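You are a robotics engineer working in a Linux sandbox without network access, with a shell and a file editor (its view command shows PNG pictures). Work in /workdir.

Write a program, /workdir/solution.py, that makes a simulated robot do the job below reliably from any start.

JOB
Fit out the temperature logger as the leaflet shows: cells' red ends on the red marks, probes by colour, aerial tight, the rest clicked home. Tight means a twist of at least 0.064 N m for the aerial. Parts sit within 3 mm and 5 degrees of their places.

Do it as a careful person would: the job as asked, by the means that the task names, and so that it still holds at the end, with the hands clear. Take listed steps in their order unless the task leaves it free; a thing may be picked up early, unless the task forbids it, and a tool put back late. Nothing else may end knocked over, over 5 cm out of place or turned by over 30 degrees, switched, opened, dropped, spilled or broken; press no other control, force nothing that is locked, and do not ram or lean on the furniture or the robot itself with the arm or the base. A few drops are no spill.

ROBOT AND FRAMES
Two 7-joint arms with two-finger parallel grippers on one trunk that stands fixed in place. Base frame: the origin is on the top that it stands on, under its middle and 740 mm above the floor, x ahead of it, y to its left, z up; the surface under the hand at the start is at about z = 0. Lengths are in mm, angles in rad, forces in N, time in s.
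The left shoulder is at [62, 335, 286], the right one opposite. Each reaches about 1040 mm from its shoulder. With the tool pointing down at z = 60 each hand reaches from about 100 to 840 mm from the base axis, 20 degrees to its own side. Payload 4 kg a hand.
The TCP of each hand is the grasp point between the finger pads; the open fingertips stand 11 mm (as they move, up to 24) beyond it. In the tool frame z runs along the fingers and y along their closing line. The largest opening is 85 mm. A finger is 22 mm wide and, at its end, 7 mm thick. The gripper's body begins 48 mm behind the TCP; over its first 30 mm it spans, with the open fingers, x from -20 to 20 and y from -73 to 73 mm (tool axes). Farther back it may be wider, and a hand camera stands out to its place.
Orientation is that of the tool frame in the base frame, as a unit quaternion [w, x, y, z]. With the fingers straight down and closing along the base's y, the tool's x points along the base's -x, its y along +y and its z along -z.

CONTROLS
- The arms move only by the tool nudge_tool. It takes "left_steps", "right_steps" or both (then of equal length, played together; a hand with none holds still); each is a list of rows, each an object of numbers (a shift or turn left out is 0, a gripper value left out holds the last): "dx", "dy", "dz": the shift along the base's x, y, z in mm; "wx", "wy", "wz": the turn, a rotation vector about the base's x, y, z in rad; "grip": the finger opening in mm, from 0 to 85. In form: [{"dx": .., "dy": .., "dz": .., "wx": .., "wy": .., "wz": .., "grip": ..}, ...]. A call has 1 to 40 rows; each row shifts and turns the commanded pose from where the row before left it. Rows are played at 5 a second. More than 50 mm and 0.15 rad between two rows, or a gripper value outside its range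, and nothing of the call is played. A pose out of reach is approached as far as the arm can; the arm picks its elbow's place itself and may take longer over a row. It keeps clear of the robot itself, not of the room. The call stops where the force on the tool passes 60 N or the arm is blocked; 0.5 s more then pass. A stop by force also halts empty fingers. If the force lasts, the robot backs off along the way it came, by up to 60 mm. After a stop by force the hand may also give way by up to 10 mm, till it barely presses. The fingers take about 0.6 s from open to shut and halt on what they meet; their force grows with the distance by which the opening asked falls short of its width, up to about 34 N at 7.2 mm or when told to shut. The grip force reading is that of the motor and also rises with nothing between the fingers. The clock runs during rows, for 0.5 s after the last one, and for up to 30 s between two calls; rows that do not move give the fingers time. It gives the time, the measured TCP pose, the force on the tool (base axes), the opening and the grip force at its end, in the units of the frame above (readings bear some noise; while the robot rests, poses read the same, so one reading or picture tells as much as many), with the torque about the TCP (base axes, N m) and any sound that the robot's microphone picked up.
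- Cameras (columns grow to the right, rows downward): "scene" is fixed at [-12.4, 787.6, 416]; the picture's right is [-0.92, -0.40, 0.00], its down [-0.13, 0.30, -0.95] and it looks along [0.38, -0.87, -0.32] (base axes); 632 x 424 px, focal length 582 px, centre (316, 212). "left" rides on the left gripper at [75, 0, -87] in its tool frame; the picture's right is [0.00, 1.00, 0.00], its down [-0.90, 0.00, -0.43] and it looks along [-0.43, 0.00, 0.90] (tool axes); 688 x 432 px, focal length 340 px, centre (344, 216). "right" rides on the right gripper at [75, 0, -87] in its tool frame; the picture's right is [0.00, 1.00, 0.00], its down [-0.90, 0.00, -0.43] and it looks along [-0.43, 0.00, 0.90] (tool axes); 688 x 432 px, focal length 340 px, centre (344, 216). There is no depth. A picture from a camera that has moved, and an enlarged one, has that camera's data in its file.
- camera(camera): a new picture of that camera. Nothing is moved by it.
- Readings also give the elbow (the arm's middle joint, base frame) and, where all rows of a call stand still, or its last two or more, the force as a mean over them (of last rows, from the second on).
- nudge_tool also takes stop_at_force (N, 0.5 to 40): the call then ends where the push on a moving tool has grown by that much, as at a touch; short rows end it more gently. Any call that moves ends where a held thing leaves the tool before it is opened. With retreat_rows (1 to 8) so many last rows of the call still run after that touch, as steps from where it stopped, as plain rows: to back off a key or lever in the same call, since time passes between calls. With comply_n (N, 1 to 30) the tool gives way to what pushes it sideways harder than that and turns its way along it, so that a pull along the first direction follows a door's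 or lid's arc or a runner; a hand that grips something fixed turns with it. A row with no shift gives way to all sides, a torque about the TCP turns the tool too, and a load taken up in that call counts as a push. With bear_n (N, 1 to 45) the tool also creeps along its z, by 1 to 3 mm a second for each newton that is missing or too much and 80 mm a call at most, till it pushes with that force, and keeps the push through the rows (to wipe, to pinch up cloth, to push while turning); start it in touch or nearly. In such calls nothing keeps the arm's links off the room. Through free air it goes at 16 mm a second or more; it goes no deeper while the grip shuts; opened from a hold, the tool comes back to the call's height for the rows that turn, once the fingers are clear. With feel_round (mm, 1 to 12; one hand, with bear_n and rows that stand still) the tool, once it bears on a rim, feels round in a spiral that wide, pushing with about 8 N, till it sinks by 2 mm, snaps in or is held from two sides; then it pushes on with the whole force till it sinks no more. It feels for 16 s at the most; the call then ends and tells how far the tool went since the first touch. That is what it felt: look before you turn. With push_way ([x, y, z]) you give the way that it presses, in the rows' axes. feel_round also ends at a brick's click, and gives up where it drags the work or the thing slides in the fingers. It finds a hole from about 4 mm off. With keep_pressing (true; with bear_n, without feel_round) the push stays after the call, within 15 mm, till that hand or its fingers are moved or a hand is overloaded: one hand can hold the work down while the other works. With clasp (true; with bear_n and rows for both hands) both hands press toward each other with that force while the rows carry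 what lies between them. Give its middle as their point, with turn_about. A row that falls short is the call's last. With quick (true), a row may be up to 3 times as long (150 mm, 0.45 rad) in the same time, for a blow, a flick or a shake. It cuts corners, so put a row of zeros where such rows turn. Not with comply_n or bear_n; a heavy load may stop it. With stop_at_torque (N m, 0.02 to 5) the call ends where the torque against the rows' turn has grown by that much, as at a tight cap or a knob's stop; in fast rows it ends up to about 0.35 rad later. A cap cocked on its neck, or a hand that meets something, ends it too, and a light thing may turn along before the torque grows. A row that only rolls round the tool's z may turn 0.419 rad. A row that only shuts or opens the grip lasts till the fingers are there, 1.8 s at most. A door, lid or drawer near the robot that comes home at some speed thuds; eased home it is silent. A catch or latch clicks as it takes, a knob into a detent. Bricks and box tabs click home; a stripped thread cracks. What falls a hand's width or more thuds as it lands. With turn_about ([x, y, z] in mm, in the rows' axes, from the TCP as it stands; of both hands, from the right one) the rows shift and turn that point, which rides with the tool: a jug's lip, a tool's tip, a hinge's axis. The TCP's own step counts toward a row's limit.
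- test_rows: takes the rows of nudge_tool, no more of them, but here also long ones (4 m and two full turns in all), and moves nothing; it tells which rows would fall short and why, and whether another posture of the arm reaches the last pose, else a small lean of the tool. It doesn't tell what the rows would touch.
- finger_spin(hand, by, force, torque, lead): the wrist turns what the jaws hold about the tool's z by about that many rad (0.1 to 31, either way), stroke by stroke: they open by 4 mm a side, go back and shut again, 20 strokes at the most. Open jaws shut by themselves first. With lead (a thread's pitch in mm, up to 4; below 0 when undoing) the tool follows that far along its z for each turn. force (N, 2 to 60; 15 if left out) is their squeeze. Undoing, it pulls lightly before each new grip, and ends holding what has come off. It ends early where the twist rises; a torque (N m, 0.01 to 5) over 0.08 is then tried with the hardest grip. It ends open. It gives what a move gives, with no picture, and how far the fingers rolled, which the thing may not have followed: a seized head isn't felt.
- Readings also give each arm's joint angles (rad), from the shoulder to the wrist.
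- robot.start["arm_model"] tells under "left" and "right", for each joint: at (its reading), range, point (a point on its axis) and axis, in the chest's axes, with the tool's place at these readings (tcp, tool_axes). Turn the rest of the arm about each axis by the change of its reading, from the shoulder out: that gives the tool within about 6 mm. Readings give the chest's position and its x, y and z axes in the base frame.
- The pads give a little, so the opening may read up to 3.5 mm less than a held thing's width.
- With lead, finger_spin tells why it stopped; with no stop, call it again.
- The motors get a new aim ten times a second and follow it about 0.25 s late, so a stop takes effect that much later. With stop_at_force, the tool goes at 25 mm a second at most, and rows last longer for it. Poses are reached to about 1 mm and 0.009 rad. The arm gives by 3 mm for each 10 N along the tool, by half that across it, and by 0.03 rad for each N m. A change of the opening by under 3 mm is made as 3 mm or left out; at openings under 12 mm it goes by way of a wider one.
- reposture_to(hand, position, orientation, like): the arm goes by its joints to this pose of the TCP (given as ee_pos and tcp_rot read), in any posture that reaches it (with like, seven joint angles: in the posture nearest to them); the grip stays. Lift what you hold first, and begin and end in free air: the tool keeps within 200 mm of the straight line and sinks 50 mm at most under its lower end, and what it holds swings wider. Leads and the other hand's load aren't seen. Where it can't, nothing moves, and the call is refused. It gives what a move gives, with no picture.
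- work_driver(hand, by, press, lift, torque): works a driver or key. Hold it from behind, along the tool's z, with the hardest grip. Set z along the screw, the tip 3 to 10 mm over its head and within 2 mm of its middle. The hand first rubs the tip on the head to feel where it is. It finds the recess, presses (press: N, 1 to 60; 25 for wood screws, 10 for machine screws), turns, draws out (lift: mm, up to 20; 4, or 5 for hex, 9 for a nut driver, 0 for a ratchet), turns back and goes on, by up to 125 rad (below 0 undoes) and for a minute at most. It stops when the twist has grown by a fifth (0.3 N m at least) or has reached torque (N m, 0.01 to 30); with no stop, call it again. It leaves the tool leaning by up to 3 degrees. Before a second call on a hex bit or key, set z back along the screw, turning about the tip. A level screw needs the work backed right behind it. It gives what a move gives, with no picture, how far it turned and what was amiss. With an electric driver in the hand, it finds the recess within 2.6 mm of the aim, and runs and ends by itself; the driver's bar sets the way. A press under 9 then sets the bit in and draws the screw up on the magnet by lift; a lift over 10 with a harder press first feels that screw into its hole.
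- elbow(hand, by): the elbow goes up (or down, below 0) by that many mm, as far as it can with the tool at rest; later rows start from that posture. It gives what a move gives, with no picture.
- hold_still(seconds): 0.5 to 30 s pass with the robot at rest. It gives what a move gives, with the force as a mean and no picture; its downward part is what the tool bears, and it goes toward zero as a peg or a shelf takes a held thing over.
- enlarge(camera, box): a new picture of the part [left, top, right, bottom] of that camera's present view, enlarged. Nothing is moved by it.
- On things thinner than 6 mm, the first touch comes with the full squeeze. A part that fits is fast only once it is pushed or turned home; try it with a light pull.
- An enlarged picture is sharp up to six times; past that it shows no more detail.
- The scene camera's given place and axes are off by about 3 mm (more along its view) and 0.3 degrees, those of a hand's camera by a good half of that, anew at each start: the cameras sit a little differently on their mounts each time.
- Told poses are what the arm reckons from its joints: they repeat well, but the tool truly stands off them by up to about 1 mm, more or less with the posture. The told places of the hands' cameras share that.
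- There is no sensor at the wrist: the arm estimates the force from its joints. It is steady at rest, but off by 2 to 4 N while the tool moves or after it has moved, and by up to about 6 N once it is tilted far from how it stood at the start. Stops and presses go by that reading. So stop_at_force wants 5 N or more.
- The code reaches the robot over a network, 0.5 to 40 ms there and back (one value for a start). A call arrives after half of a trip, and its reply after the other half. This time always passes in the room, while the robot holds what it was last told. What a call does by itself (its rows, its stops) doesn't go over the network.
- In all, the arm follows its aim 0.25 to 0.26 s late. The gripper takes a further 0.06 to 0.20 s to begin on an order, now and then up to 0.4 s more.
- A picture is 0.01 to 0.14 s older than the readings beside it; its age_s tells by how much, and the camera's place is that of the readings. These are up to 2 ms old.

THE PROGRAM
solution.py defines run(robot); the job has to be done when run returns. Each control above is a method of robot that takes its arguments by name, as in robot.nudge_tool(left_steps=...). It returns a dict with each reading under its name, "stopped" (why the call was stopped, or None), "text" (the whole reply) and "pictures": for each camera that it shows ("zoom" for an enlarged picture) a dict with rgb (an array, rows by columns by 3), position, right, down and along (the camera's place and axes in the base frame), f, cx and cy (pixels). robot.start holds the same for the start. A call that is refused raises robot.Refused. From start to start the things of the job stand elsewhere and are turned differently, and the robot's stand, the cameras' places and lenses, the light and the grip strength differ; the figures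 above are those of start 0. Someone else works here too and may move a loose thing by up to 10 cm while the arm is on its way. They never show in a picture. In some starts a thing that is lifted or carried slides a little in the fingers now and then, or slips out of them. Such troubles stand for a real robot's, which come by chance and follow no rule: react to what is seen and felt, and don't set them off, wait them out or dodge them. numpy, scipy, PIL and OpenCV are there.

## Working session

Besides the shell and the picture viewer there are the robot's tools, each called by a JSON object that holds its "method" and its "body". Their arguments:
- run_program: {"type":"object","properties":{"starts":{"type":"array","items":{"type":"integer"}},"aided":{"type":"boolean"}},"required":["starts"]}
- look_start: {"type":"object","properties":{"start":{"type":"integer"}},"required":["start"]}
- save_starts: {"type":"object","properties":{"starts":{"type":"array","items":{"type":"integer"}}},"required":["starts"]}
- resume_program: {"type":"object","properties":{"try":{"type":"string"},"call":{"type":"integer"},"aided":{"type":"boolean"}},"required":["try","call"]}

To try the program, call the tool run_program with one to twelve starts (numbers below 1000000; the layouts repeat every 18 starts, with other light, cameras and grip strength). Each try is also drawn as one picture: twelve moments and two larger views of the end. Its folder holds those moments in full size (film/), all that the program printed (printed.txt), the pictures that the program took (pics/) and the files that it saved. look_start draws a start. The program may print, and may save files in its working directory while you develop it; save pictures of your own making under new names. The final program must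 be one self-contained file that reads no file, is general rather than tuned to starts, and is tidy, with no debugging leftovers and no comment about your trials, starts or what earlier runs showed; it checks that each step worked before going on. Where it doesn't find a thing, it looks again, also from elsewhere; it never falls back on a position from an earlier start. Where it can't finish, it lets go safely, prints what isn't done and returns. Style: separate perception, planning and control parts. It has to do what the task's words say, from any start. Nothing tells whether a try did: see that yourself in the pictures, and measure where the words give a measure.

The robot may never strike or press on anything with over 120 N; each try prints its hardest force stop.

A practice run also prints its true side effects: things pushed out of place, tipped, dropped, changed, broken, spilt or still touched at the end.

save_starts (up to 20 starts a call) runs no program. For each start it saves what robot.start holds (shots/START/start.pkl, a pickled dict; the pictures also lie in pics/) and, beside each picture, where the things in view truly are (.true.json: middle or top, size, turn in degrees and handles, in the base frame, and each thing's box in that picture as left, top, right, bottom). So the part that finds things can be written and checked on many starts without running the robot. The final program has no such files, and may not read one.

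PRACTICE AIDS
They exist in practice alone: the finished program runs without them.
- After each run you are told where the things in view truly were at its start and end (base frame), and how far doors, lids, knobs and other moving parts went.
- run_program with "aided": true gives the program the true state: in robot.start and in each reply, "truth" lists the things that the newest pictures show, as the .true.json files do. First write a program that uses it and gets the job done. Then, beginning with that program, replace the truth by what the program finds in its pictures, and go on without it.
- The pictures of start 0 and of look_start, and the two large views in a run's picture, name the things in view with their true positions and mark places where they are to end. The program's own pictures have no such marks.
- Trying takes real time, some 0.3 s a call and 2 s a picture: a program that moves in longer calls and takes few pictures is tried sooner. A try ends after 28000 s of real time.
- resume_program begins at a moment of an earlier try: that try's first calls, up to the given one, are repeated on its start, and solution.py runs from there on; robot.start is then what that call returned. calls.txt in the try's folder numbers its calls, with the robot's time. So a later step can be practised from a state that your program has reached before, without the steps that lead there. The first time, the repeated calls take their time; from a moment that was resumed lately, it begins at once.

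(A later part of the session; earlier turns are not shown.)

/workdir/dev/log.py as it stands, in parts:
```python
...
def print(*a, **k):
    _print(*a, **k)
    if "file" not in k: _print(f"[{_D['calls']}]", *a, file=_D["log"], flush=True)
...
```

```bash
cd /workdir && sed -n 330,600p src/c_perception.py; cat dev/log.py; cat dev/ev.py; cat build.py
```

```text
LOOSE = leeway((10, 10, 10), (0.3, 0.3, 0.3))
LEVEL = leeway((10, 10, 0.3), (0.001, 0.001, 0.1))
UPRIGHT = leeway((10, 10, 10), (0.001, 0.001, 0.1))
MOUNTING = leeway((1.5, 1.5, 2), (0.003, 0.003, 0.003))


def consensus(rows, offsets, quality, stiffness, reach):
    """The change of pose that brings most outline points onto edges, by a random search."""
    random, step = np.random.default_rng(0), np.zeros(6)
    spread = np.linalg.inv(stiffness)
    every = np.s_[::1 + len(rows) // 250]
    for width in np.geomspace(reach / 4, reach / 10, 5):
        steps = random.multivariate_normal(step, spread, 200)
        misses = (steps @ rows[every].T)[..., None] - offsets[every]
        best = steps[np.argsort(-(quality[every] / (1 + (misses / width) ** 2)).max(2).sum(1))[:12]]
        step, spread = best.mean(0), 0.8 * np.cov(best.T) + 0.2 * spread
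    return step


def refine(kind, guess, views, others, stiffness, reaches=(4, 2, 1), camera=None):
    """Fits a pose to the edges in the views. With a camera, its error of mounting is fitted too.

    Each view may also shift a little, since the arm knows its own place only so well.
    """
    pose, size = guess, 12 + 3 * len(views)
    for reach in reaches:
        pivot = carry(pose, kind.centre)
        columns = []
        for number, view in enumerate(views):
            outline = Outline(kind, pose, view, others)
            points, outward, axes = outline.points, outline.outward, view.pose[:3, :3]
            rows = np.zeros((len(points), size))
            rows[:, :3], rows[:, 3:6] = outward, np.cross(points - pivot, outward)
            if view.camera is camera:
                rows[:, 6:9], rows[:, 9:12] = -outward @ axes, np.cross(outward, points - view.pose[:3, 3]) @ axes
            rows[:, 12 + 3 * number:15 + 3 * number] = outward
            columns.append((rows, *outline.match(reach), 0.2 + 0.4 / view.scale(points)[:, None]))
        rows, offsets, quality, noises = map(np.concatenate, zip(*columns))
        prior, drift, step = np.eye(size) / 0.3 ** 2, np.zeros(size), np.zeros(size)
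        prior[:6, :6], prior[6:12, 6:12] = stiffness, MOUNTING
        drift[:6] = *(pivot - carry(guess, kind.centre)), *rotvec(pose @ inverse(guess))
        if camera:
            drift[6:12] = *camera.error[:3, 3], *rotvec(camera.error)
        elif reach > 2.5:
            near = leeway([reach / 2] * 3, [0.7 * reach / kind.radius] * 3)
            step[:6] = consensus(rows[:, :6], offsets, quality, stiffness + near, reach)
        for width in np.geomspace(reach if camera else min(reach, 1.2), reach / 8, 5):
            misses = ((rows @ step)[:, None] - offsets) / np.maximum(width, noises)
            trust = (quality / noises / (1 + misses ** 2)) ** 2
            step = np.linalg.solve(rows.T * trust.sum(1) @ rows + prior,
                                   rows.T @ (trust * offsets).sum(1) - prior @ drift)
        pose = changed(pose[None], step[None, :6], kind.centre)[0]
        if camera:
            camera.error = camera.error @ frame(rot(step[9:12]), step[6:9])
    return pose


def fit(kind, guess, views, others, stiffness, reaches=(4, 2, 1)):
    return judge(kind, refine(kind, guess, views, others, stiffness, reaches), views, others)


def at_rest(kind, sighting, views, others):
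    """The sighting of a part that lies level, if that fits the views about as well."""
    level = kind.levelled(sighting.pose)
    tilt = turn_between(level, kind.unrolled(sighting.pose))
    if kind.level is not None or tilt > 0.25:
        return sighting
    rival = fit(kind, level, views, others, UPRIGHT, (2, 1))
    return rival if tilt < 0.03 or rival.support > 0.93 * sighting.support else sighting


def lookalikes(kind, pose):
    """Poses that are easily taken for this one: turned about the main body, or shifted."""
    changes = [(0, 0, 0, *pose[:3, axis] * k * math.pi / 2)
               for axis in ((0, 1, 2) if kind.level is None else (2,)) for k in (1, 2, 3)]
    if kind is LEAFLET:
        changes = [(*pose[:3, 0] * slide, 0, 0, 0) for slide in (-140, -70, 70, 140)]
    elif kind.level is None:
        changes += [(0, 0, dz, 0, 0, 0) for dz in (-4, 4, 8)]
        changes.append((0, 0, 0, *rotvec(rot_between(pose[:3, :3] @ kind.underside(pose), -Z))))
    return changed(np.array([pose] * len(changes)), np.array(changes), kind.solids[0].centre)


def locate(kind, views, others, low, high, hints=()):
    """The sighting of a kind of thing that the views bear out best, or None."""
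    def fitted(pose):
        return fit(kind, pose, views, others, LOOSE if kind.level is None else LEVEL, reaches)

    def worth(sighting):
        return max(sighting.merit, 0) * max(search.score(sighting.pose[None])[0], 0) ** 0.25

    search = Search(kind, views, others)
    reaches = (50, 15, 3, 1) if kind is LEAFLET else (max(7, kind.radius / 7), 3, 1)
    groups = [search.guesses(key, place) for key in kind.keys for place in search.peaks(key, low, high)]
    if not groups and not len(hints):
        return None
    poses = [*search.best(sum(groups, list(hints)), 4), *(search.best(group, 1)[0] for group in groups)]
    best = max(map(fitted, search.distinct(np.array(poses), 10)), key=worth)
    for _ in range(3):
        poses = lookalikes(kind, best.pose)
        scores = search.score(poses) / max(search.score(best.pose[None])[0], 1)
        rivals = [poses[i] for i in np.argsort(-scores)[:13 if kind.level is None else 3] if scores[i] > 0.5]
        rival = max(map(fitted, rivals), key=worth, default=best)
        if worth(rival) < 1.01 * worth(best) + 1e-9:
            break
        best = rival
    return at_rest(kind, best, views, others)


@functools.cache
def assembly(parts):
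    """The case with some parts in their seats, as one kind of thing."""
    added = [Solid(solid.colour, carry(part.seat, solid.corners)) for part in parts for solid in part.kind.solids]
    return Kind(CASE.solids + added, CASE.keys, CASE.proof, level=CASE.level)


class Scene:
    """What is known about the things on the table."""

    LOW, HIGH = np.array([40.0, -620, 5]), np.array([660.0, 680, 85])

    def __init__(self):
        self.stand = Thing("stand", STAND, np.eye(4))
        self.case, self.leaflet = Thing("case", CASE), Thing("leaflet", LEAFLET)
        self.boards = [Thing("probe board", PROBE_BOARD), Thing("battery board", BATTERY_BOARD)]
        self.parts = job_parts()
        self.phantoms = []

    def known(self, *without):
        things = [self.stand, self.case, self.leaflet, *self.boards, *self.parts]
        return [thing for thing in things if thing.pose is not None and thing not in without]

    def obstacles(self, *without):
        """The things that are known, and the wall, which stands a little way behind the leaflet."""
        return self.known(*without) + [Thing("wall", WALL, flat(self.leaflet.pose[0, 3] + 115, 0, 0))]

    def loose(self):
        """The parts that are not yet in the case, and the boards; the easiest to see come first."""
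        things = [part for part in self.parts if not part.fast] + self.boards
        return sorted(things, key=lambda thing: DARK in thing.kind.keys[0])

    def seat(self, part):
        return self.case.pose @ part.seat

    def misfit(self, part):
        """How far a part is from its seat: sideways, upward, and turned."""
        seat = part.kind.nearest_twin(self.seat(part), part.pose)
        offset = part.middle - carry(seat, part.kind.centre)
        return math.hypot(*offset[:2]), offset[2], turn_between(seat, part.pose)

    def place(self, thing, pose):
        """Notes a thing's pose; what is fast in the case goes with the case."""
        thing.pose = thing.kind.unrolled(pose)
        for part in self.parts if thing is self.case else ():
            if part.fast:
                part.pose = self.seat(part)

    def lose(self, thing):
        """Forgets a thing's pose, and keeps where it was."""
        if thing.pose is not None:
            thing.last_place, thing.pose = thing.middle, None
        thing.doubtful, thing.fast, thing.fitted = True, False, False

    def accept(self, thing, sighting, proof):
        found = sighting is not None and sighting.support > proof * thing.kind.proof
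        if found:
            self.place(thing, sighting.pose)
            thing.doubtful &= sighting.support < 1.2 * thing.kind.proof
        return found

    def find(self, thing, views, centre=None, spread=None, proof=1.0):
        """Searches the views for a thing, everywhere or round a place, and tells whether it is there."""
        low, high = self.LOW, self.HIGH
        if centre is not None:
            low, high = np.append(centre[:2] - spread, low[2]), np.append(centre[:2] + spread, high[2])
        kind, riders, hints = thing.kind, (), [] if thing.pose is None else [thing.pose]
        if thing is self.case:
            riders = tuple(part for part in self.parts if part.fast)
            kind = assembly(riders)
        elif thing is self.leaflet:
            hints = [flat(x, y, 0, math.radians(yaw)) for x in range(400, 760, 25)
                     for y in range(-400, 401, 50) for yaw in range(-130, -49, 8)]
        phantoms = [phantom for phantom in self.phantoms if phantom.kind is kind]
        sighting = locate(kind, views, self.known(thing, *riders) + phantoms, low, high, hints)
        note("find", thing, sighting and sighting.pose, sighting and sighting.support, bool(sighting and sighting.support > proof * kind.proof), views)  # DEV
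        return self.accept(thing, sighting, proof)

    def track(self, thing, views, stiffness=None, proof=1.0):
        """Follows a thing that has moved a few millimetres at the most, and tells whether it is there."""
        kind, others = thing.kind, self.known(thing)
        if stiffness is None:
            sighting = fit(kind, thing.pose, views, others, LOOSE if kind.level is None else LEVEL)
            sighting = at_rest(kind, sighting, views, others)
        else:
            sighting = fit(kind, thing.pose, views, others, stiffness)
        note("track", thing, sighting.pose, sighting.support, sighting.support > proof * kind.proof, views)  # DEV
        return self.accept(thing, sighting, proof)

    def regauge(self, held, views):
        """Measures a part in the fingers, and tells whether it is to be seen there.

        One camera can hardly tell its distance or its turn about the pads, so these are taken to
        be as they were, unless the picture is much better explained by a slip.
        """
        kind, tool, others = held.kind, views[0].tool, self.known()
        sight = unit(held.middle - views[0].pose[:3, 3])
        axes = np.transpose([np.cross(tool[:3, 1], sight), tool[:3, 1], sight])
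        firm = fit(kind, held.pose, views, others, leeway((1, 1, 0.05), (0.002,) * 3, axes), (2.5, 1))
        slid = fit(kind, held.pose, views, others, leeway((6, 1, 3), (0.002, 0.1, 0.002), axes), (8, 3, 1))
        best = slid if slid.support > 1.15 * firm.support + 0.03 else firm
        note("in hand", held, tool, firm, slid, best is slid, views)  # DEV
        if best.support > 0.6 * kind.proof:
            held.pose = best.pose
        return best.support > 0.6 * kind.proof

    def showing(self, thing, views):
        """The views that show most of a thing, if it is where it is thought to be."""
        points = carry(thing.pose, thing.kind.cloud[::1 + len(thing.kind.cloud) // 60])
        shown = []
        for view in views:
            eye = view.pose[:3, 3]
            free = first_met(view.hand + self.known(thing), eye, points)[0] > np.linalg.norm(points - eye, axis=1) - 3
            if (free & view.contains(view.project(points), 3)).mean() > 0.7:
                shown.append(view)
        return shown

    def review(self, views, *without):
        """Checks the loose things that the views show, and forgets those that are no longer there."""
        for thing in self.loose():
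            if thing.pose is not None and thing not in without:
                shown = self.showing(thing, views)
                if len(shown) > 1 and not (self.track(thing, shown) or self.find(thing, shown, thing.middle, 60)):
                    self.lose(thing)

    def calibrate(self, camera, views):
        """Learns a camera's error of mounting from views of the case, and tells whether that worked."""
        others = self.known(self.case)
        pose = refine(CASE, self.case.pose, views, others, LEVEL, (5, 3, 2, 1, 1), camera)
        support = judge(CASE, pose, views, others).support
        note("calibrate", self.case, pose, support, camera.error[:3, 3], views)  # DEV
        if support > CASE.proof:
            self.place(self.case, pose)
        else:
            camera.error = np.eye(4)
        return support > CASE.proof

# ---- development logging (not in the final build)
import pickle, time as _time
np.set_printoptions(precision=1, suppress=True, linewidth=200)
_D = dict(n=0, t=0, truth={}, calls=0, log=open("log.txt", "w"), saves=0)
def _f(v):
    if isinstance(v, Thing): return v.name
    if isinstance(v, Move):
        l = lambda T: round(math.degrees(angle_between(-Z, T[:3, 2])))
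        return f"{v.side} w{v.width} cost {v.cost:.2f} ({v.pick.cost:.2f},{v.put.cost:.2f}) lean {l(v.pick.tool)},{l(v.put.tool)} gaps {v.pick.gap},{v.put.gap} to {v.goal[:3,3]}"
    if isinstance(v, np.ndarray) and v.shape == (4, 4): return f"{v[:3,3]}r{np.degrees(rotvec(v))}"
    if isinstance(v, (float, np.floating)): return f"{v:.2f}"
    if isinstance(v, list) and v and isinstance(v[0], View): return f"<{len(v)}v>"
    return str(v)[:260]
def _save(tag, thing, pose, views):
    _D["saves"] += 1
    ims = []
    for v in views[:3]:
        im = (255 * (v.rgb / 255.) ** 0.7).astype(np.uint8)
        if pose is not None:
            o = Outline(thing.kind, pose, v, [])
            for uv in v.project(o.points): cv2.circle(im, tuple((uv * 16).round().astype(int)), 14, (0, 255, 0), -1, cv2.LINE_AA, 4)
        ims.append(im)
    cv2.imwrite(f"o{_D['saves']:03d}_{tag}_{thing.name.replace(' ', '_')}.jpg", np.hstack(ims)[..., ::-1])
    return _D["saves"]
_NAMES = {"first cell": "lithium cell", "second cell": "lithium cell", "cover": "battery cover", "display": "display module", "case": "logger case", "leaflet": "logger leaflet"}
def _err(thing, pose):
    c = _D["truth"].get(_NAMES.get(thing.name, thing.name))
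    if not c or pose is None: return ""
    m = carry(pose, thing.kind.centre) if thing.kind.level is None else pose[:3, 3]
    t = min(c, key=lambda t: np.linalg.norm(m - t["centre"]))
    return f"ERR{m - t['centre']}" if thing.kind.level is None else f"ERR{(m - t['centre'])[:2]}"
def note(tag, *v):
    extra = ""
    if tag in ("find", "track", "calibrate"):
        extra = _err(v[0], v[1]); extra += f" #{_save(tag, v[0], v[1], v[-1])}"
        v = (v[0], None if v[1] is None else carry(v[1], v[0].kind.centre), None if v[1] is None else f"tilt{math.degrees(angle_between(Z, v[1][:3,2])):.0f}", *v[2:])
    if tag == "in hand":
        held, tool, firm, slid, took, views = v; k = held.kind; was = inverse(tool) @ held.pose
        def d(sg):
            a = inverse(tool) @ sg.pose
            return f"{carry(a, k.centre) - carry(was, k.centre)} ry{np.degrees(rotvec(a @ inverse(was)))[1]:.1f} {sg.support:.2f} {_err(held, sg.pose)}"
        best = slid if took else firm
        extra = f"#{_save('hand', held, best.pose, views)}"
        v = (held, "firm", d(firm), "slid", d(slid), "SLID" if took else "")
    line = f"[{_D['calls']} {_D['t']:.0f}s] {tag} " + " ".join(map(_f, v)) + " " + extra
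    print(line, file=_D["log"], flush=True)
    if tag in ("short", "no way"): print(line[:200])
def heard(name, arguments, reply):
    _D["calls"] += 1; _D["t"] = reply.get("time_s", _D["t"])
    if "pictures" in reply and name in ("camera", "enlarge"):
        seen = {}
        for t in reply.get("truth", []): seen.setdefault(t["name"], []).append(t)
        _D["truth"].update(seen)
    if name == "test_rows":
        if "short" in reply["text"]: note("test_rows", reply["text"])
    elif reply.get("heard") or (reply.get("stopped") and "stop_at_force" not in arguments) or "feel_round" in arguments:
        note("reply", name, reply.get("heard"), reply.get("stopped"), {k: v for k, v in reply.items() if not k.startswith(("left_", "right_", "left j", "right j", "chest", "truth", "pictures", "text", "time_s", "stopped", "heard", "stops so"))})
_print = print
def print(*a, **k):
    _print(*a, **k)
    if "file" not in k: _print(f"[{_D['calls']}]", *a, file=_D["log"], flush=True)
_trace = open("trace.txt", "w"); _events = open("events.pkl", "wb")
_heard = heard
def heard(name, arguments, reply):
    _heard(name, arguments, reply)
    side = next((s for s in ("left", "right") if f"{s}_steps" in arguments), arguments.get("hand") or arguments.get("camera"))
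    rows = arguments.get(f"{side}_steps", [])
    tot = np.array([[r.get(k, 0) for k in ("dx", "dy", "dz")] for r in rows]).sum(0) if rows else ""
    grip = [r["grip"] for r in rows if "grip" in r]
    opts = {k: v for k, v in arguments.items() if not k.endswith("_steps") and k not in ("hand", "camera", "like", "orientation")}
    g = lambda k: reply.get(f"{side}_{k}")
    _print(_D["calls"], f"{_D['t']:.1f}", name, side, len(rows) or "", tot, grip or "", opts or "", *(() if name in ("test_rows", "camera", "enlarge") else ("->", g("ee_pos"), "F", g("contact_force"), "T", g("wrist_torque"), "gap", g("finger_gap"), reply.get("heard") or "", str(reply.get("stopped") or "")[:90])), file=_trace, flush=True)
_view_init = View.__init__
def _vi(self, *a):
    _view_init(self, *a); self.call = _D["calls"]; self.gap = a[3]
View.__init__ = _vi
def _dump(what, scene, thing, views, **k):
    things = [scene.case, scene.leaflet, *scene.boards, *scene.parts]
    pickle.dump(dict(what=what, n=_D["saves"] + 1, name=thing.name, k=k, truth=dict(_D["truth"]),
        held=(thing.pose if what == 'regauge' else None), things={t.name: (t.pose, t.fast, t.fitted) for t in things},
        views=[dict(call=v.call, told=v.told, focal=v.focal, centre=v.centre, tool=v.tool, held=[(t.name, t.pose) for t in v.hand[1:]], gap=v.gap, cast=v.camera.cast, error=v.camera.error) for v in views]), _events); _events.flush()
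def _wrap(name):
    old = getattr(Scene, name)
    def new(self, thing, views, *a, **k):
        _dump(name, self, thing, views, a=a, kw=k); return old(self, thing, views, *a, **k)
    setattr(Scene, name, new)
for _n in ("find", "track", "regauge"):
    if hasattr(Scene, _n): _wrap(_n)
import sys,glob,pickle,os,re
sys.path.insert(0,'/workdir/dev')
exec(open('/workdir/dev/common.py').read())
def events(d):
    out=[]
    with open(d+'/events.pkl','rb') as f:
        while True:
            try: out.append(pickle.load(f))
            except Exception: return out
def _rgb(d,call):
    return cv2.imread(picfiles(d)[call])[...,::-1].copy()
@functools.cache
def picfiles(d):
    fs=sorted((f for f in glob.glob(f'{d}/pics/*.png') if not os.path.basename(f).startswith('000')),key=lambda f:int(os.path.basename(f).split('_')[0]))
    calls=[int(l.split()[0]) for l in open(d+'/trace.txt') if l.split()[2] in ('camera','enlarge')]
    assert len(fs)>=len(calls),(len(fs),len(calls)); return dict(zip(calls,fs))
def restore(d,e):
    sc=Scene(); by={t.name:t for t in [sc.case,sc.leaflet,*sc.boards,*sc.parts]}
    for n,(p,a,b) in e['things'].items(): by[n].pose,by[n].fast,by[n].fitted=p,a,b
    V=[]
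    for m in e['views']:
        c=Camera(); c.cast,c.error=m['cast'],m['error']; T=m['told']
        V.append(View(dict(rgb=_rgb(d,m['call']),f=m['focal'],cx=m['centre'][0]+.5,cy=m['centre'][1]+.5,right=T[:3,0],down=T[:3,1],along=T[:3,2],position=T[:3,3]),c,m['tool'],m['gap'],*[Thing(n,by[n].kind,p) for n,p in m.get('held',[])]))
    return sc,by,V
NAMES={"first cell": "lithium cell", "second cell": "lithium cell", "cover": "battery cover", "display": "display module", "case": "logger case", "leaflet": "logger leaflet"}
def err(e,thing,pose):
    c=e['truth'].get(NAMES.get(thing.name,thing.name))
    if not c or pose is None: return np.full(3,999.)
    m=carry(pose,thing.kind.centre) if thing.kind.level is None else pose[:3,3]
    t=min(c,key=lambda t:np.linalg.norm(m-t['centre'])); return m-t['centre']
def dirs(pat):
    want=[a for a in sys.argv[1:] if a.isdigit()]
    return [d for d in sorted(glob.glob(f'/workdir/runs/{pat}_start*'),key=lambda d:int(d.split('start')[-1])) if not want or str(int(d.split('start')[-1])%18+18) in want]
import sys,re
parts=[open(f'/workdir/src/{n}.py').read().strip('\n') for n in ('a_geometry','b_models','c_perception','d_planning','e_control')]
s='\n\n\n'.join(parts)+'\n'
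if 'final' in sys.argv: s=''.join(l for l in s.splitlines(True) if not l.rstrip().endswith('# DEV'))
else:
    s+=open('/workdir/dev/log.py').read()
    for a in sys.argv[1:]: s+='\n'+open(a).read()
open('/workdir/solution.py','w').write(s); compile(s,'solution.py','exec'); print(len(s.splitlines()),'lines')
```

```bash
cd /workdir && grep -n "finger_spin" runs/016_start70/trace.txt; sed -n 360,378p runs/016_start70/trace.txt | cut -c1-260; sed -n 364,374p runs/016_start70/calls.txt | cut -c1-400; ls runs/016_start70 | head -30; ls runs/016_start70 | grep -v "^o" 
```

```text
367:367 569.9 finger_spin right    {'by': 31, 'force': 15, 'torque': 0.08, 'lead': 1.0} -> [342.3, -5.0, 79.9] F [-1.2, 0.1, 0.8] T [0.1, 0.01, -0.05] gap 23.9  
368:368 590.6 finger_spin right    {'by': 31, 'force': 15, 'torque': 0.08, 'lead': 1.0} -> [342.4, -5.2, 80.1] F [-2.3, 0.7, -0.3] T [-0.04, -0.2, 0.01] gap 23.9  the twist at the wrist rose to the torque asked for
360 500.3 nudge_tool right 3 [-0.4  0.9  0.7]   -> [342.4, -5.2, 88.8] F [-0.7, 0.3, -0.4] T [-0.04, -0.07, -0.15] gap 15.5  
361 501.4 nudge_tool right 3 [ 0.2 -0.4 -0.3]   -> [342.4, -5.2, 88.8] F [-0.7, 0.2, -0.4] T [-0.03, -0.08, -0.15] gap 15.5  
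362 502.5 nudge_tool right 3 [ 0.2 -0.4 -0.3]   -> [342.5, -5.3, 88.7] F [-1.0, -0.6, 0.0] T [0.12, 0.01, -0.05] gap 15.5  
363 503.6 nudge_tool right 3 [ 0.1 -0.3 -0.2]   -> [342.9, -5.9, 88.1] F [-0.2, -0.3, 0.4] T [0.02, 0.16, 0.02] gap 15.5  
364 504.8 nudge_tool right 6 [ -0.3   0.3 -10.1]  {'stop_at_force': 5} -> [342.7, -5.8, 86.0] F [-0.5, -0.5, 0.1] T [0.12, 0.08, -0.04] gap 15.5  stopped in row 3 (right hand): the force on the tool changed by as much as was asked; the 
365 506.2 nudge_tool right 5 [-0.1  0.2 -8. ]  {'stop_at_force': 5} -> [342.3, -5.6, 82.3] F [-1.1, 0.4, 0.5] T [0.07, -0.05, -0.01] gap 15.3  stopped in row 4 (right hand): the force on the tool changed by as much as was asked; the 
366 507.2 nudge_tool right 3 [ 0.3  0.  -4.3]  {'stop_at_force': 5} -> [342.3, -5.6, 82.3] F [-1.0, -0.1, 0.0] T [0.1, -0.1, -0.03] gap 15.3  stopped in row 2 (right hand): the force on the tool changed by as much as was asked; the 
367 569.9 finger_spin right    {'by': 31, 'force': 15, 'torque': 0.08, 'lead': 1.0} -> [342.3, -5.0, 79.9] F [-1.2, 0.1, 0.8] T [0.1, 0.01, -0.05] gap 23.9  
368 590.6 finger_spin right    {'by': 31, 'force': 15, 'torque': 0.08, 'lead': 1.0} -> [342.4, -5.2, 80.1] F [-2.3, 0.7, -0.3] T [-0.04, -0.2, 0.01] gap 23.9  the twist at the wrist rose to the torque asked for
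369 591.9 nudge_tool right 3 [0 0 0] [29.0]  -> [342.4, -5.2, 80.1] F [-2.5, 0.6, -0.3] T [-0.03, -0.23, 0.0] gap 28.8  
370 591.9 test_rows right 8 [-48.3  83.3 135.2]  
371 593.9 nudge_tool right 6 [ 0.   0.  82.4]   -> [342.4, -5.6, 162.3] F [-1.3, -1.0, 0.9] T [0.26, -0.07, -0.09] gap 28.8  
372 596.0 nudge_tool right 8 [-48.3  83.7  53. ] [85.0]  -> [294.6, 78.5, 214.9] F [-0.4, 0.0, 0.9] T [0.04, 0.04, -0.08] gap 85.3  
373 596.0 enlarge right    {'box': [298, 0, 666, 231]}
374 596.0 test_rows right 7 [116.5 -84.2   0.4]  
375 598.0 nudge_tool right 7 [116.5 -84.2   0.4] [85.0]  -> [410.6, -5.7, 215.6] F [-0.6, 0.0, 0.9] T [-0.04, 0.08, 0.01] gap 85.3  
376 598.0 enlarge right    {'box': [197, 166, 494, 352]}
377 598.0 test_rows right 7 [-116.5  -83.9   -0.3]  
378 600.0 nudge_tool right 7 [-116.5  -83.9   -0.3] [85.0]  -> [294.2, -89.4, 215.5] F [-0.2, 0.0, 1.0] T [0.08, 0.14, 0.09] gap 85.3  
364 504.8 s nudge_tool
365 506.2 s nudge_tool
366 507.2 s nudge_tool
367 569.9 s finger_spin
368 590.6 s finger_spin
369 591.9 s nudge_tool
370 592.1 s test_rows
371 593.9 s nudge_tool
372 596.0 s nudge_tool
373 596.0 s enlarge
374 596.0 s test_rows
calls.txt
events.pkl
film
film.png
log.txt
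o001_find_case.jpg
o002_find_leaflet.jpg
o003_calibrate_case.jpg
o004_calibrate_case.jpg
o005_find_first_cell.jpg
o006_find_second_cell.jpg
o007_find_cover.jpg
o008_find_memory_stick.jpg
o009_find_purple_probe.jpg
o010_find_green_probe.jpg
o011_find_yellow_probe.jpg
o012_find_red_probe.jpg
o013_find_probe_board.jpg
o014_find_battery_board.jpg
o015_track_memory_stick.jpg
o016_track_purple_probe.jpg
o017_track_yellow_probe.jpg
o018_track_red_probe.jpg
o019_track_probe_board.jpg
o020_find_display.jpg
o021_find_aerial.jpg
o022_track_first_cell.jpg
o023_track_second_cell.jpg
o024_track_cover.jpg
o025_track_battery_board.jpg
calls.txt
events.pkl
film
film.png
log.txt
pics
printed.txt
solution.py
trace.txt
```

```bash
cd /workdir && cp solution.py /tmp/solution_dev_016.py && cat > solution.py <<'EOF'
def run(robot):
    def show(tag):
        p = robot.camera(camera='right')
        print(tag, [t for t in p.get('truth', []) if 'aerial' in t['name']])
    print(robot.start.get('text', '')[-700:])
    show('start')
    for tq in (0.08, 0.08, 0.10, 0.12, 0.16, 0.24):
        r = robot.finger_spin(hand='right', by=3, force=15, torque=tq, lead=1.0)
        print(tq, {k: v for k, v in r.items() if not k.startswith(('left', 'chest', 'truth', 'pictures', 'text', 'right_j', 'right_el'))})
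        show(tq)
EOF
```

```text
(no output)
```

{"method": "resume_program", "body": {"try": "016_start70", "call": 368, "aided": true}}

```text
start 70: the program ran to its end; ended at 671 s after 13 calls; force stops 0; side effects: none; picture: runs/017_start70/film.png
truly, at the start (base frame, mm): logger case middle [284.0, 68.0, 29.0], turned -78.0 degrees; lithium cell middle [298.0, 401.0, 23.0], turned -7.0 degrees; lithium cell middle [339.0, 291.0, 23.0], turned 83.0 degrees; battery cover middle [366.0, 409.0, 28.0], turned -92.0 degrees; display module middle [333.0, -109.0, 22.0], turned 94.0 degrees; memory stick middle [275.0, -210.0, 35.0], turned -95.0 degrees; aerial middle [327.0, -214.0, 53.0], turned -95.0 degrees; red probe middle [387.0, -150.0, 55.0], turned -95.0 degrees; yellow probe middle [380.0, -226.0, 55.0], turned -95.0 degrees; green probe middle [390.0, -113.0, 55.0], turned -95.0 degrees; purple probe middle [383.0, -188.0, 55.0], turned -95.0 degrees; logger leaflet middle [552.0, 41.0, 133.0], turned -85.0 degrees; probe board middle [327.0, -164.0, 13.0], turned -95.0 degrees; battery board middle [328.0, 362.0, 7.0], turned -97.0 degrees
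truly, at the end (base frame, mm): logger case middle [284.0, 68.0, 29.0], turned -78.0 degrees; lithium cell middle [242.0, 30.0, 49.0], turned -78.0 degrees; lithium cell middle [230.0, 85.0, 49.0], turned -78.0 degrees; battery cover middle [236.0, 57.0, 52.0], turned -78.0 degrees; display module middle [269.0, 120.0, 40.0], turned -78.0 degrees; memory stick middle [287.0, 38.0, 48.0], turned -78.0 degrees; aerial middle [342.0, -6.0, 82.0], turned -100.0 degrees; red probe middle [387.0, -150.0, 55.0], turned -95.0 degrees; yellow probe middle [380.0, -226.0, 55.0], turned -95.0 degrees; green probe middle [390.0, -113.0, 55.0], turned -95.0 degrees; purple probe middle [383.0, -188.0, 55.0], turned -95.0 degrees; probe board middle [327.0, -164.0, 13.0], turned -95.0 degrees; logger leaflet middle [552.0, 41.0, 133.0], turned -85.0 degrees; battery board middle [328.0, 362.0, 7.0], turned -97.0 degrees
42.3, -5.5, 84.2], 'right_tcp_rot': [0.0, 0.94, -0.34, 0.006], 'right_contact_force': [-1.7, -1.0, 1.0], 'right_mean force': [-1.58, -0.82, 0.97], 'right_wrist_torque': [0.1, -0.07, 0.0], 'right_finger_gap': 23.2, 'right_gripper_force': 0.0, 'fingers rolled': 0.768, 'strokes': 2}
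0.08 [{'name': 'aerial', 'centre': [342.0, -6.0, 82.0], 'size': [18.0, 18.0, 85.0], 'yaw': -98.0, 'tilt': 0, 'foot_top_z': [39.0, 124.0]}]
0.1 {'stopped': 'the twist at the wrist rose to the torque asked for', 'time_s': 627.5, 'right_ee_pos': [342.4, -5.6, 83.9], 'right_tcp_rot': [0.0, 0.937, -0.349, 0.005], 'right_contact_force': [-0.8, -1.0, 0.1], 'right_mean force': [-0.87, -1.03, 0.09], 'right_wrist_torque': [0.17, -0.07, 0.01], 'right_finger_gap': 19.2, 'right_gripper_force': 0.1, 'fingers rolled': 0.035, 'strokes': 2}
0.1 [{'name': 'aerial', 'centre': [342.0, -6.0, 82.0], 'size': [18.0, 18.0, 85.0], 'yaw': -96.0, 'tilt': 0, 'foot_top_z': [39.0, 124.0]}]
0.12 {'stopped': 'the twist at the wrist rose to the torque asked for', 'time_s': 640.0, 'right_ee_pos': [342.4, -5.9, 84.9], 'right_tcp_rot': [0.0, 0.862, -0.508, 0.005], 'right_contact_force': [-1.1, -0.8, -0.5], 'right_mean force': [-1.21, -0.83, -0.25], 'right_wrist_torque': [0.08, -0.08, 0.09], 'right_finger_gap': 20.0, 'right_gripper_force': 0.0, 'fingers rolled': 0.227, 'strokes': 2}
0.12 [{'name': 'aerial', 'centre': [342.0, -6.0, 82.0], 'size': [18.0, 18.0, 85.0], 'yaw': -99.0, 'tilt': 0, 'foot_top_z': [39.0, 124.0]}]
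0.16 {'stopped': 'the twist at the wrist rose to the torque asked for', 'time_s': 652.6, 'right_ee_pos': [342.2, -6.2, 85.7], 'right_tcp_rot': [0.001, 0.713, -0.701, 0.005], 'right_contact_force': [-1.2, -1.7, 0.3], 'right_mean force': [-1.2, -1.76, 0.4], 'right_wrist_torque': [0.24, -0.07, -0.08], 'right_finger_gap': 18.8, 'right_gripper_force': 0.1, 'fingers rolled': 0.489, 'strokes': 2}
0.16 [{'name': 'aerial', 'centre': [342.0, -6.0, 82.0], 'size': [18.0, 18.0, 85.0], 'yaw': -99.0, 'tilt': 0, 'foot_top_z': [39.0, 124.0]}]
0.24 {'stopped': None, 'time_s': 670.8, 'right_ee_pos': [342.6, -5.5, 86.9], 'right_tcp_rot': [0.001, -0.336, 0.942, -0.005], 'right_contact_force': [-1.1, 0.4, 1.2], 'right_mean force': [-1.43, 0.31, 1.03], 'right_wrist_torque': [-0.11, -0.01, -0.09], 'right_finger_gap': 18.8, 'right_gripper_force': 0.2, 'fingers rolled': 3.002, 'strokes': 2}
0.24 [{'name': 'aerial', 'centre': [342.0, -6.0, 82.0], 'size': [18.0, 18.0, 85.0], 'yaw': -100.0, 'tilt': 0, 'foot_top_z': [39.0, 124.0]}]
```

```bash
cd /workdir && cat runs/017_start70/printed.txt | cut -c1-900; cat runs/017_start70/calls.txt | tail -15
```

```text
0.13]
left_finger_gap: 85.3
left_gripper_force: 0.1
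left_joint angles: [-1.778, 0.147, -1.297, 1.574, 0.141, 1.532, -1.091]
left_elbow: [39.2, 381.9, 703.1]
right_ee_pos: [342.5, -5.2, 79.9]
right_tcp_rot: [0.005, 0.997, 0.077, 0.007]
right_contact_force: [-2.3, 0.7, -0.3]
right_mean force: [-2.38, 0.68, -0.22]
right_wrist_torque: [-0.04, -0.2, 0.01]
right_finger_gap: 23.9
right_gripper_force: 0.0
right_joint angles: [-1.597, -0.951, -1.899, 1.855, -1.002, 1.129, 0.23]
right_elbow: [55.0, 16.0, 525.0]
chest position: [-0.0, -0.1, 285.9]
chest axes: [[1.0, 0.0, 0.0], [0.0, 1.0, 0.0], [0.0, 0.0, 1.0]]
fingers rolled: 0.384
strokes: 2
stopped: the twist at the wrist rose to the torque asked for
start [{'name': 'aerial', 'centre': [342.0, -6.0, 82.0], 'size': [18.0, 18.0, 85.0], 'yaw': -90.0, 'tilt': 0, 'foot_top_z': [39.0, 124.0]}]
0.08 {'stopped': 'the twist at the wrist rose to the torque asked for', 'time_s': 601.7, 'right_ee_pos': [342.5, -5.2, 80.5], 'right_tcp_rot': [0.005, 0.998, 0.057, 0.006], 'right_contact_force': [-2.6, -0.5, 0.6], 'right_mean force': [-2.58, -0.52, 0.7], 'right_wrist_torque': [0.18, -0.36, 0.02], 'right_finger_gap': 23.7, 'right_gripper_force': 0.1, 'fingers rolled': 0.017, 'strokes': 2}
0.08 [{'name': 'aerial', 'centre': [342.0, -6.0, 82.0], 'size': [18.0, 18.0, 85.0], 'yaw': -93.0, 'tilt': 0, 'foot_top_z': [39.0, 124.0]}]
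0.08 {'stopped': 'the twist at the wrist rose to the torque asked for', 'time_s': 616.5, 'right_ee_pos': [342.3, -5.5, 84.2], 'right_tcp_rot': [0.0, 0.94, -0.34, 0.006], 'right_contact_force': [-1.7, -1.0, 1.0], 'right_mean force': [-1.58, -0.82, 0.97], 'right_wrist_torque': [0.1, -0.07, 0.0], 'right_finger_gap': 23.2, 'right_gripper_force': 0.0, 'fingers rolled': 0.768, 'strokes': 2}
0.08 [{'name': 'aerial', 'centre': [342.0, -6.0, 82.0], 'size': [18.0, 18.0, 85.0], 'yaw': -98.0, 'tilt': 0, 'foot_top_z': [39.0, 124.0]}]
0.1 {'stopped': 'the twist at the wrist rose to the torque asked for', 'time_s': 627.5, 'right_ee_pos': [342.4, -5.6, 83.9], 'right_tcp_rot': [0.0, 0.937, -0.349, 0.005], 'right_contact_force': [-0.8, -1.0, 0.1], 'right_mean force': [-0.87, -1.03, 0.09], 'right_wrist_torque': [0.17, -0.07, 0.01], 'right_finger_gap': 19.2, 'right_gripper_force': 0.1, 'fingers rolled': 0.035, 'strokes': 2}
0.1 [{'name': 'aerial', 'centre': [342.0, -6.0, 82.0], 'size': [18.0, 18.0, 85.0], 'yaw': -96.0, 'tilt': 0, 'foot_top_z': [39.0, 124.0]}]
0.12 {'stopped': 'the twist at the wrist rose to the torque asked for', 'time_s': 640.0, 'right_ee_pos': [342.4, -5.9, 84.9], 'right_tcp_rot': [0.0, 0.862, -0.508, 0.005], 'right_contact_force': [-1.1, -0.8, -0.5], 'right_mean force': [-1.21, -0.83, -0.25], 'right_wrist_torque': [0.08, -0.08, 0.09], 'right_finger_gap': 20.0, 'right_gripper_force': 0.0, 'fingers rolled': 0.227, 'strokes': 2}
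0.12 [{'name': 'aerial', 'centre': [342.0, -6.0, 82.0], 'size': [18.0, 18.0, 85.0], 'yaw': -99.0, 'tilt': 0, 'foot_top_z': [39.0, 124.0]}]
0.16 {'stopped': 'the twist at the wrist rose to the torque asked for', 'time_s': 652.6, 'right_ee_pos': [342.2, -6.2, 85.7], 'right_tcp_rot': [0.001, 0.713, -0.701, 0.005], 'right_contact_force': [-1.2, -1.7, 0.3], 'right_mean force': [-1.2, -1.76, 0.4], 'right_wrist_torque': [0.24, -0.07, -0.08], 'right_finger_gap': 18.8, 'right_gripper_force': 0.1, 'fingers rolled': 0.489, 'strokes': 2}
0.16 [{'name': 'aerial', 'centre': [342.0, -6.0, 82.0], 'size': [18.0, 18.0, 85.0], 'yaw': -99.0, 'tilt': 0, 'foot_top_z': [39.0, 124.0]}]
0.24 {'stopped': None, 'time_s': 670.8, 'right_ee_pos': [342.6, -5.5, 86.9], 'right_tcp_rot': [0.001, -0.336, 0.942, -0.005], 'right_contact_force': [-1.1, 0.4, 1.2], 'right_mean force': [-1.43, 0.31, 1.03], 'right_wrist_torque': [-0.11, -0.01, -0.09], 'right_finger_gap': 18.8, 'right_gripper_force': 0.2, 'fingers rolled': 3.002, 'strokes': 2}
0.24 [{'name': 'aerial', 'centre': [342.0, -6.0, 82.0], 'size': [18.0, 18.0, 85.0], 'yaw': -100.0, 'tilt': 0, 'foot_top_z': [39.0, 124.0]}]
367 569.9 s finger_spin
368 590.6 s finger_spin
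369 590.6 s camera
370 601.7 s finger_spin
371 601.7 s camera
372 616.5 s finger_spin
373 616.5 s camera
374 627.5 s finger_spin
375 627.6 s camera
376 640.0 s finger_spin
377 640.1 s camera
378 652.6 s finger_spin
379 652.6 s camera
380 670.8 s finger_spin
381 670.8 s camera
```

```bash
cd /workdir && cat > solution.py <<'EOF'
def run(robot):
    def show(tag, r):
        p = robot.camera(camera='right')
        t = [t for t in p.get('truth', []) if 'aerial' in t['name']][0]
        print(tag, str(r.get('stopped'))[:50], r.get('heard'), r['right_ee_pos'], r['right_contact_force'], 'gap', r['right_finger_gap'], 'rolled', r.get('fingers rolled'), r.get('strokes'), 'YAW', t['yaw'], t['foot_top_z'])
    def down(z):
        r = robot.hold_still(seconds=0.5)
        d = z - r['right_ee_pos'][2]
        return robot.nudge_tool(right_steps=[{'dz': d / 2}, {'dz': d / 2}, {}, {}], stop_at_force=5)
    show('start', robot.start)
    show('down', down(78))
    for tq in (0.02, 0.035, 0.05, 0.064, 0.08):
        show(f'undo {tq}', robot.finger_spin(hand='right', by=-0.5, force=25, torque=tq))
        down(78)
    for tq in (0.12, 0.12):
        show(f'tighten {tq}', robot.finger_spin(hand='right', by=3, force=15, torque=tq, lead=1.0))
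        down(78)
    for tq in (0.05, 0.064, 0.08, 0.1, 0.12):
        show(f'undo {tq}', robot.finger_spin(hand='right', by=-0.5, force=25, torque=tq))
        down(78)
    for tq in (0.12, 0.16, 0.2, 0.25, 0.3, 0.4):
        show(f'tighten {tq}', robot.finger_spin(hand='right', by=3, force=15, torque=tq, lead=1.0))
        down(78)
EOF
```

```text
(no output)
```

{"method": "resume_program", "body": {"try": "016_start70", "call": 368, "aided": true}}

```text
start 70: the program ran to its end; ended at 864 s after 76 calls; force stops 0; side effects: none; picture: runs/018_start70/film.png
truly, at the start (base frame, mm): logger case middle [284.0, 68.0, 29.0], turned -78.0 degrees; lithium cell middle [298.0, 401.0, 23.0], turned -7.0 degrees; lithium cell middle [339.0, 291.0, 23.0], turned 83.0 degrees; battery cover middle [366.0, 409.0, 28.0], turned -92.0 degrees; display module middle [333.0, -109.0, 22.0], turned 94.0 degrees; memory stick middle [275.0, -210.0, 35.0], turned -95.0 degrees; aerial middle [327.0, -214.0, 53.0], turned -95.0 degrees; red probe middle [387.0, -150.0, 55.0], turned -95.0 degrees; yellow probe middle [380.0, -226.0, 55.0], turned -95.0 degrees; green probe middle [390.0, -113.0, 55.0], turned -95.0 degrees; purple probe middle [383.0, -188.0, 55.0], turned -95.0 degrees; logger leaflet middle [552.0, 41.0, 133.0], turned -85.0 degrees; probe board middle [327.0, -164.0, 13.0], turned -95.0 degrees; battery board middle [328.0, 362.0, 7.0], turned -97.0 degrees
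truly, at the end (base frame, mm): logger case middle [284.0, 68.0, 29.0], turned -78.0 degrees; battery cover middle [236.0, 57.0, 52.0], turned -78.0 degrees; display module middle [269.0, 120.0, 40.0], turned -78.0 degrees; memory stick middle [287.0, 38.0, 48.0], turned -78.0 degrees; aerial middle [343.0, -6.0, 82.0], turned -100.0 degrees; red probe middle [387.0, -150.0, 55.0], turned -95.0 degrees; yellow probe middle [380.0, -226.0, 55.0], turned -95.0 degrees; green probe middle [390.0, -113.0, 55.0], turned -95.0 degrees; purple probe middle [383.0, -188.0, 55.0], turned -95.0 degrees; probe board middle [327.0, -164.0, 13.0], turned -95.0 degrees; logger leaflet middle [552.0, 41.0, 133.0], turned -85.0 degrees; battery board middle [328.0, 362.0, 7.0], turned -97.0 degrees
start the twist at the wrist rose to the torque asked fo None [342.5, -5.2, 79.9] [-2.3, 0.7, -0.3] gap 23.9 rolled 0.384 2 YAW -90.0 [39.0, 124.0]
down None None [342.2, -5.1, 77.8] [-1.5, 0.0, -0.7] gap 23.9 rolled None None YAW -90.0 [39.0, 124.0]
undo 0.02 the twist at the wrist rose to the torque asked fo None [342.3, -5.4, 78.8] [-2.3, -0.3, 0.0] gap 24.8 rolled 0.0 2 YAW -88.0 [39.0, 124.0]
undo 0.035 None None [342.5, -5.2, 79.0] [-1.7, 1.3, 0.4] gap 24.4 rolled -0.506 2 YAW -60.0 [39.0, 124.0]
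undo 0.05 None None [342.4, -5.6, 79.0] [-0.4, -0.1, -0.2] gap 24.4 rolled -0.506 1 YAW -31.0 [39.0, 124.0]
undo 0.064 None None [342.3, -5.7, 78.7] [-1.3, 0.7, -0.4] gap 24.4 rolled -0.506 1 YAW -2.0 [39.0, 124.0]
undo 0.08 None None [342.1, -5.4, 79.2] [-0.7, 0.1, 1.9] gap 24.8 rolled -0.506 1 YAW 26.0 [39.0, 124.0]
tighten 0.12 the twist at the wrist rose to the torque asked fo None [342.2, -5.6, 82.8] [-1.7, -0.4, -0.2] gap 23.9 rolled 1.99 4 YAW -100.0 [39.0, 124.0]
tighten 0.12 the twist at the wrist rose to the torque asked fo None [342.4, -5.6, 80.9] [-1.6, 0.7, 0.6] gap 23.9 rolled 0.035 2 YAW -100.0 [39.0, 124.0]
undo 0.05 None None [342.4, -5.5, 78.1] [-1.2, -0.6, 1.0] gap 25.6 rolled -0.506 1 YAW -71.0 [39.0, 124.0]
undo 0.064 None None [342.3, -5.5, 77.3] [-1.9, 0.2, 0.7] gap 25.2 rolled -0.506 1 YAW -42.0 [39.0, 124.0]
undo 0.08 None None [342.3, -5.3, 78.6] [-3.1, -0.7, -0.7] gap 24.8 rolled -0.506 1 YAW -14.0 [39.0, 124.0]
undo 0.1 None None [342.0, -5.7, 77.6] [-1.5, -0.5, 0.4] gap 26.5 rolled -0.506 1 YAW 15.0 [39.0, 124.0]
undo 0.12 None None [342.3, -5.6, 78.5] [-1.6, 0.5, 0.1] gap 24.8 rolled -0.506 1 YAW 45.0 [40.0, 125.0]
tighten 0.12 the twist at the wrist rose to the torque asked fo None [342.2, -5.6, 80.4] [-1.0, -0.3, -0.5] gap 26.7 rolled 2.391 4 YAW -100.0 [39.0, 124.0]
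tighten 0.16 the twist at the wrist rose to the torque asked fo None [342.7, -5.7, 84.3] [-2.2, 0.4, 0.0] gap 24.4 rolled 1.082 2 YAW -98.0 [39.0, 124.0]
tighten 0.2 None None [341.6, -6.2, 85.2] [-2.7, 0.7, 0.0] gap 24.8 rolled 3.002 2 YAW -100.0 [39.0, 124.0]
tighten 0.25 None None [341.4, -6.0, 83.6] [-1.5, -0.4, 0.6] gap 24.4 rolled 3.002 3 YAW -100.0 [39.0, 124.0]
tighten 0.3 None None [343.4, -4.8, 86.6] [-2.3, 0.5, 0.9] gap 24.4 rolled 3.002 2 YAW -100.0 [39.0, 124.0]
tighten 0.4 None None [342.7, -5.8, 83.1] [-1.6, 0.4, 1.6] gap 24.4 rolled 3.002 3 YAW -100.0 [39.0, 124.0]
```

```bash
cd /workdir && cat runs/018_start70/printed.txt | cut -c1-300
```

```text
start the twist at the wrist rose to the torque asked fo None [342.5, -5.2, 79.9] [-2.3, 0.7, -0.3] gap 23.9 rolled 0.384 2 YAW -90.0 [39.0, 124.0]
down None None [342.2, -5.1, 77.8] [-1.5, 0.0, -0.7] gap 23.9 rolled None None YAW -90.0 [39.0, 124.0]
undo 0.02 the twist at the wrist rose to the torque asked fo None [342.3, -5.4, 78.8] [-2.3, -0.3, 0.0] gap 24.8 rolled 0.0 2 YAW -88.0 [39.0, 124.0]
undo 0.035 None None [342.5, -5.2, 79.0] [-1.7, 1.3, 0.4] gap 24.4 rolled -0.506 2 YAW -60.0 [39.0, 124.0]
undo 0.05 None None [342.4, -5.6, 79.0] [-0.4, -0.1, -0.2] gap 24.4 rolled -0.506 1 YAW -31.0 [39.0, 124.0]
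undo 0.064 None None [342.3, -5.7, 78.7] [-1.3, 0.7, -0.4] gap 24.4 rolled -0.506 1 YAW -2.0 [39.0, 124.0]
undo 0.08 None None [342.1, -5.4, 79.2] [-0.7, 0.1, 1.9] gap 24.8 rolled -0.506 1 YAW 26.0 [39.0, 124.0]
tighten 0.12 the twist at the wrist rose to the torque asked fo None [342.2, -5.6, 82.8] [-1.7, -0.4, -0.2] gap 23.9 rolled 1.99 4 YAW -100.0 [39.0, 124.0]
tighten 0.12 the twist at the wrist rose to the torque asked fo None [342.4, -5.6, 80.9] [-1.6, 0.7, 0.6] gap 23.9 rolled 0.035 2 YAW -100.0 [39.0, 124.0]
undo 0.05 None None [342.4, -5.5, 78.1] [-1.2, -0.6, 1.0] gap 25.6 rolled -0.506 1 YAW -71.0 [39.0, 124.0]
undo 0.064 None None [342.3, -5.5, 77.3] [-1.9, 0.2, 0.7] gap 25.2 rolled -0.506 1 YAW -42.0 [39.0, 124.0]
undo 0.08 None None [342.3, -5.3, 78.6] [-3.1, -0.7, -0.7] gap 24.8 rolled -0.506 1 YAW -14.0 [39.0, 124.0]
undo 0.1 None None [342.0, -5.7, 77.6] [-1.5, -0.5, 0.4] gap 26.5 rolled -0.506 1 YAW 15.0 [39.0, 124.0]
undo 0.12 None None [342.3, -5.6, 78.5] [-1.6, 0.5, 0.1] gap 24.8 rolled -0.506 1 YAW 45.0 [40.0, 125.0]
tighten 0.12 the twist at the wrist rose to the torque asked fo None [342.2, -5.6, 80.4] [-1.0, -0.3, -0.5] gap 26.7 rolled 2.391 4 YAW -100.0 [39.0, 124.0]
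tighten 0.16 the twist at the wrist rose to the torque asked fo None [342.7, -5.7, 84.3] [-2.2, 0.4, 0.0] gap 24.4 rolled 1.082 2 YAW -98.0 [39.0, 124.0]
tighten 0.2 None None [341.6, -6.2, 85.2] [-2.7, 0.7, 0.0] gap 24.8 rolled 3.002 2 YAW -100.0 [39.0, 124.0]
tighten 0.25 None None [341.4, -6.0, 83.6] [-1.5, -0.4, 0.6] gap 24.4 rolled 3.002 3 YAW -100.0 [39.0, 124.0]
tighten 0.3 None None [343.4, -4.8, 86.6] [-2.3, 0.5, 0.9] gap 24.4 rolled 3.002 2 YAW -100.0 [39.0, 124.0]
tighten 0.4 None None [342.7, -5.8, 83.1] [-1.6, 0.4, 1.6] gap 24.4 rolled 3.002 3 YAW -100.0 [39.0, 124.0]
```

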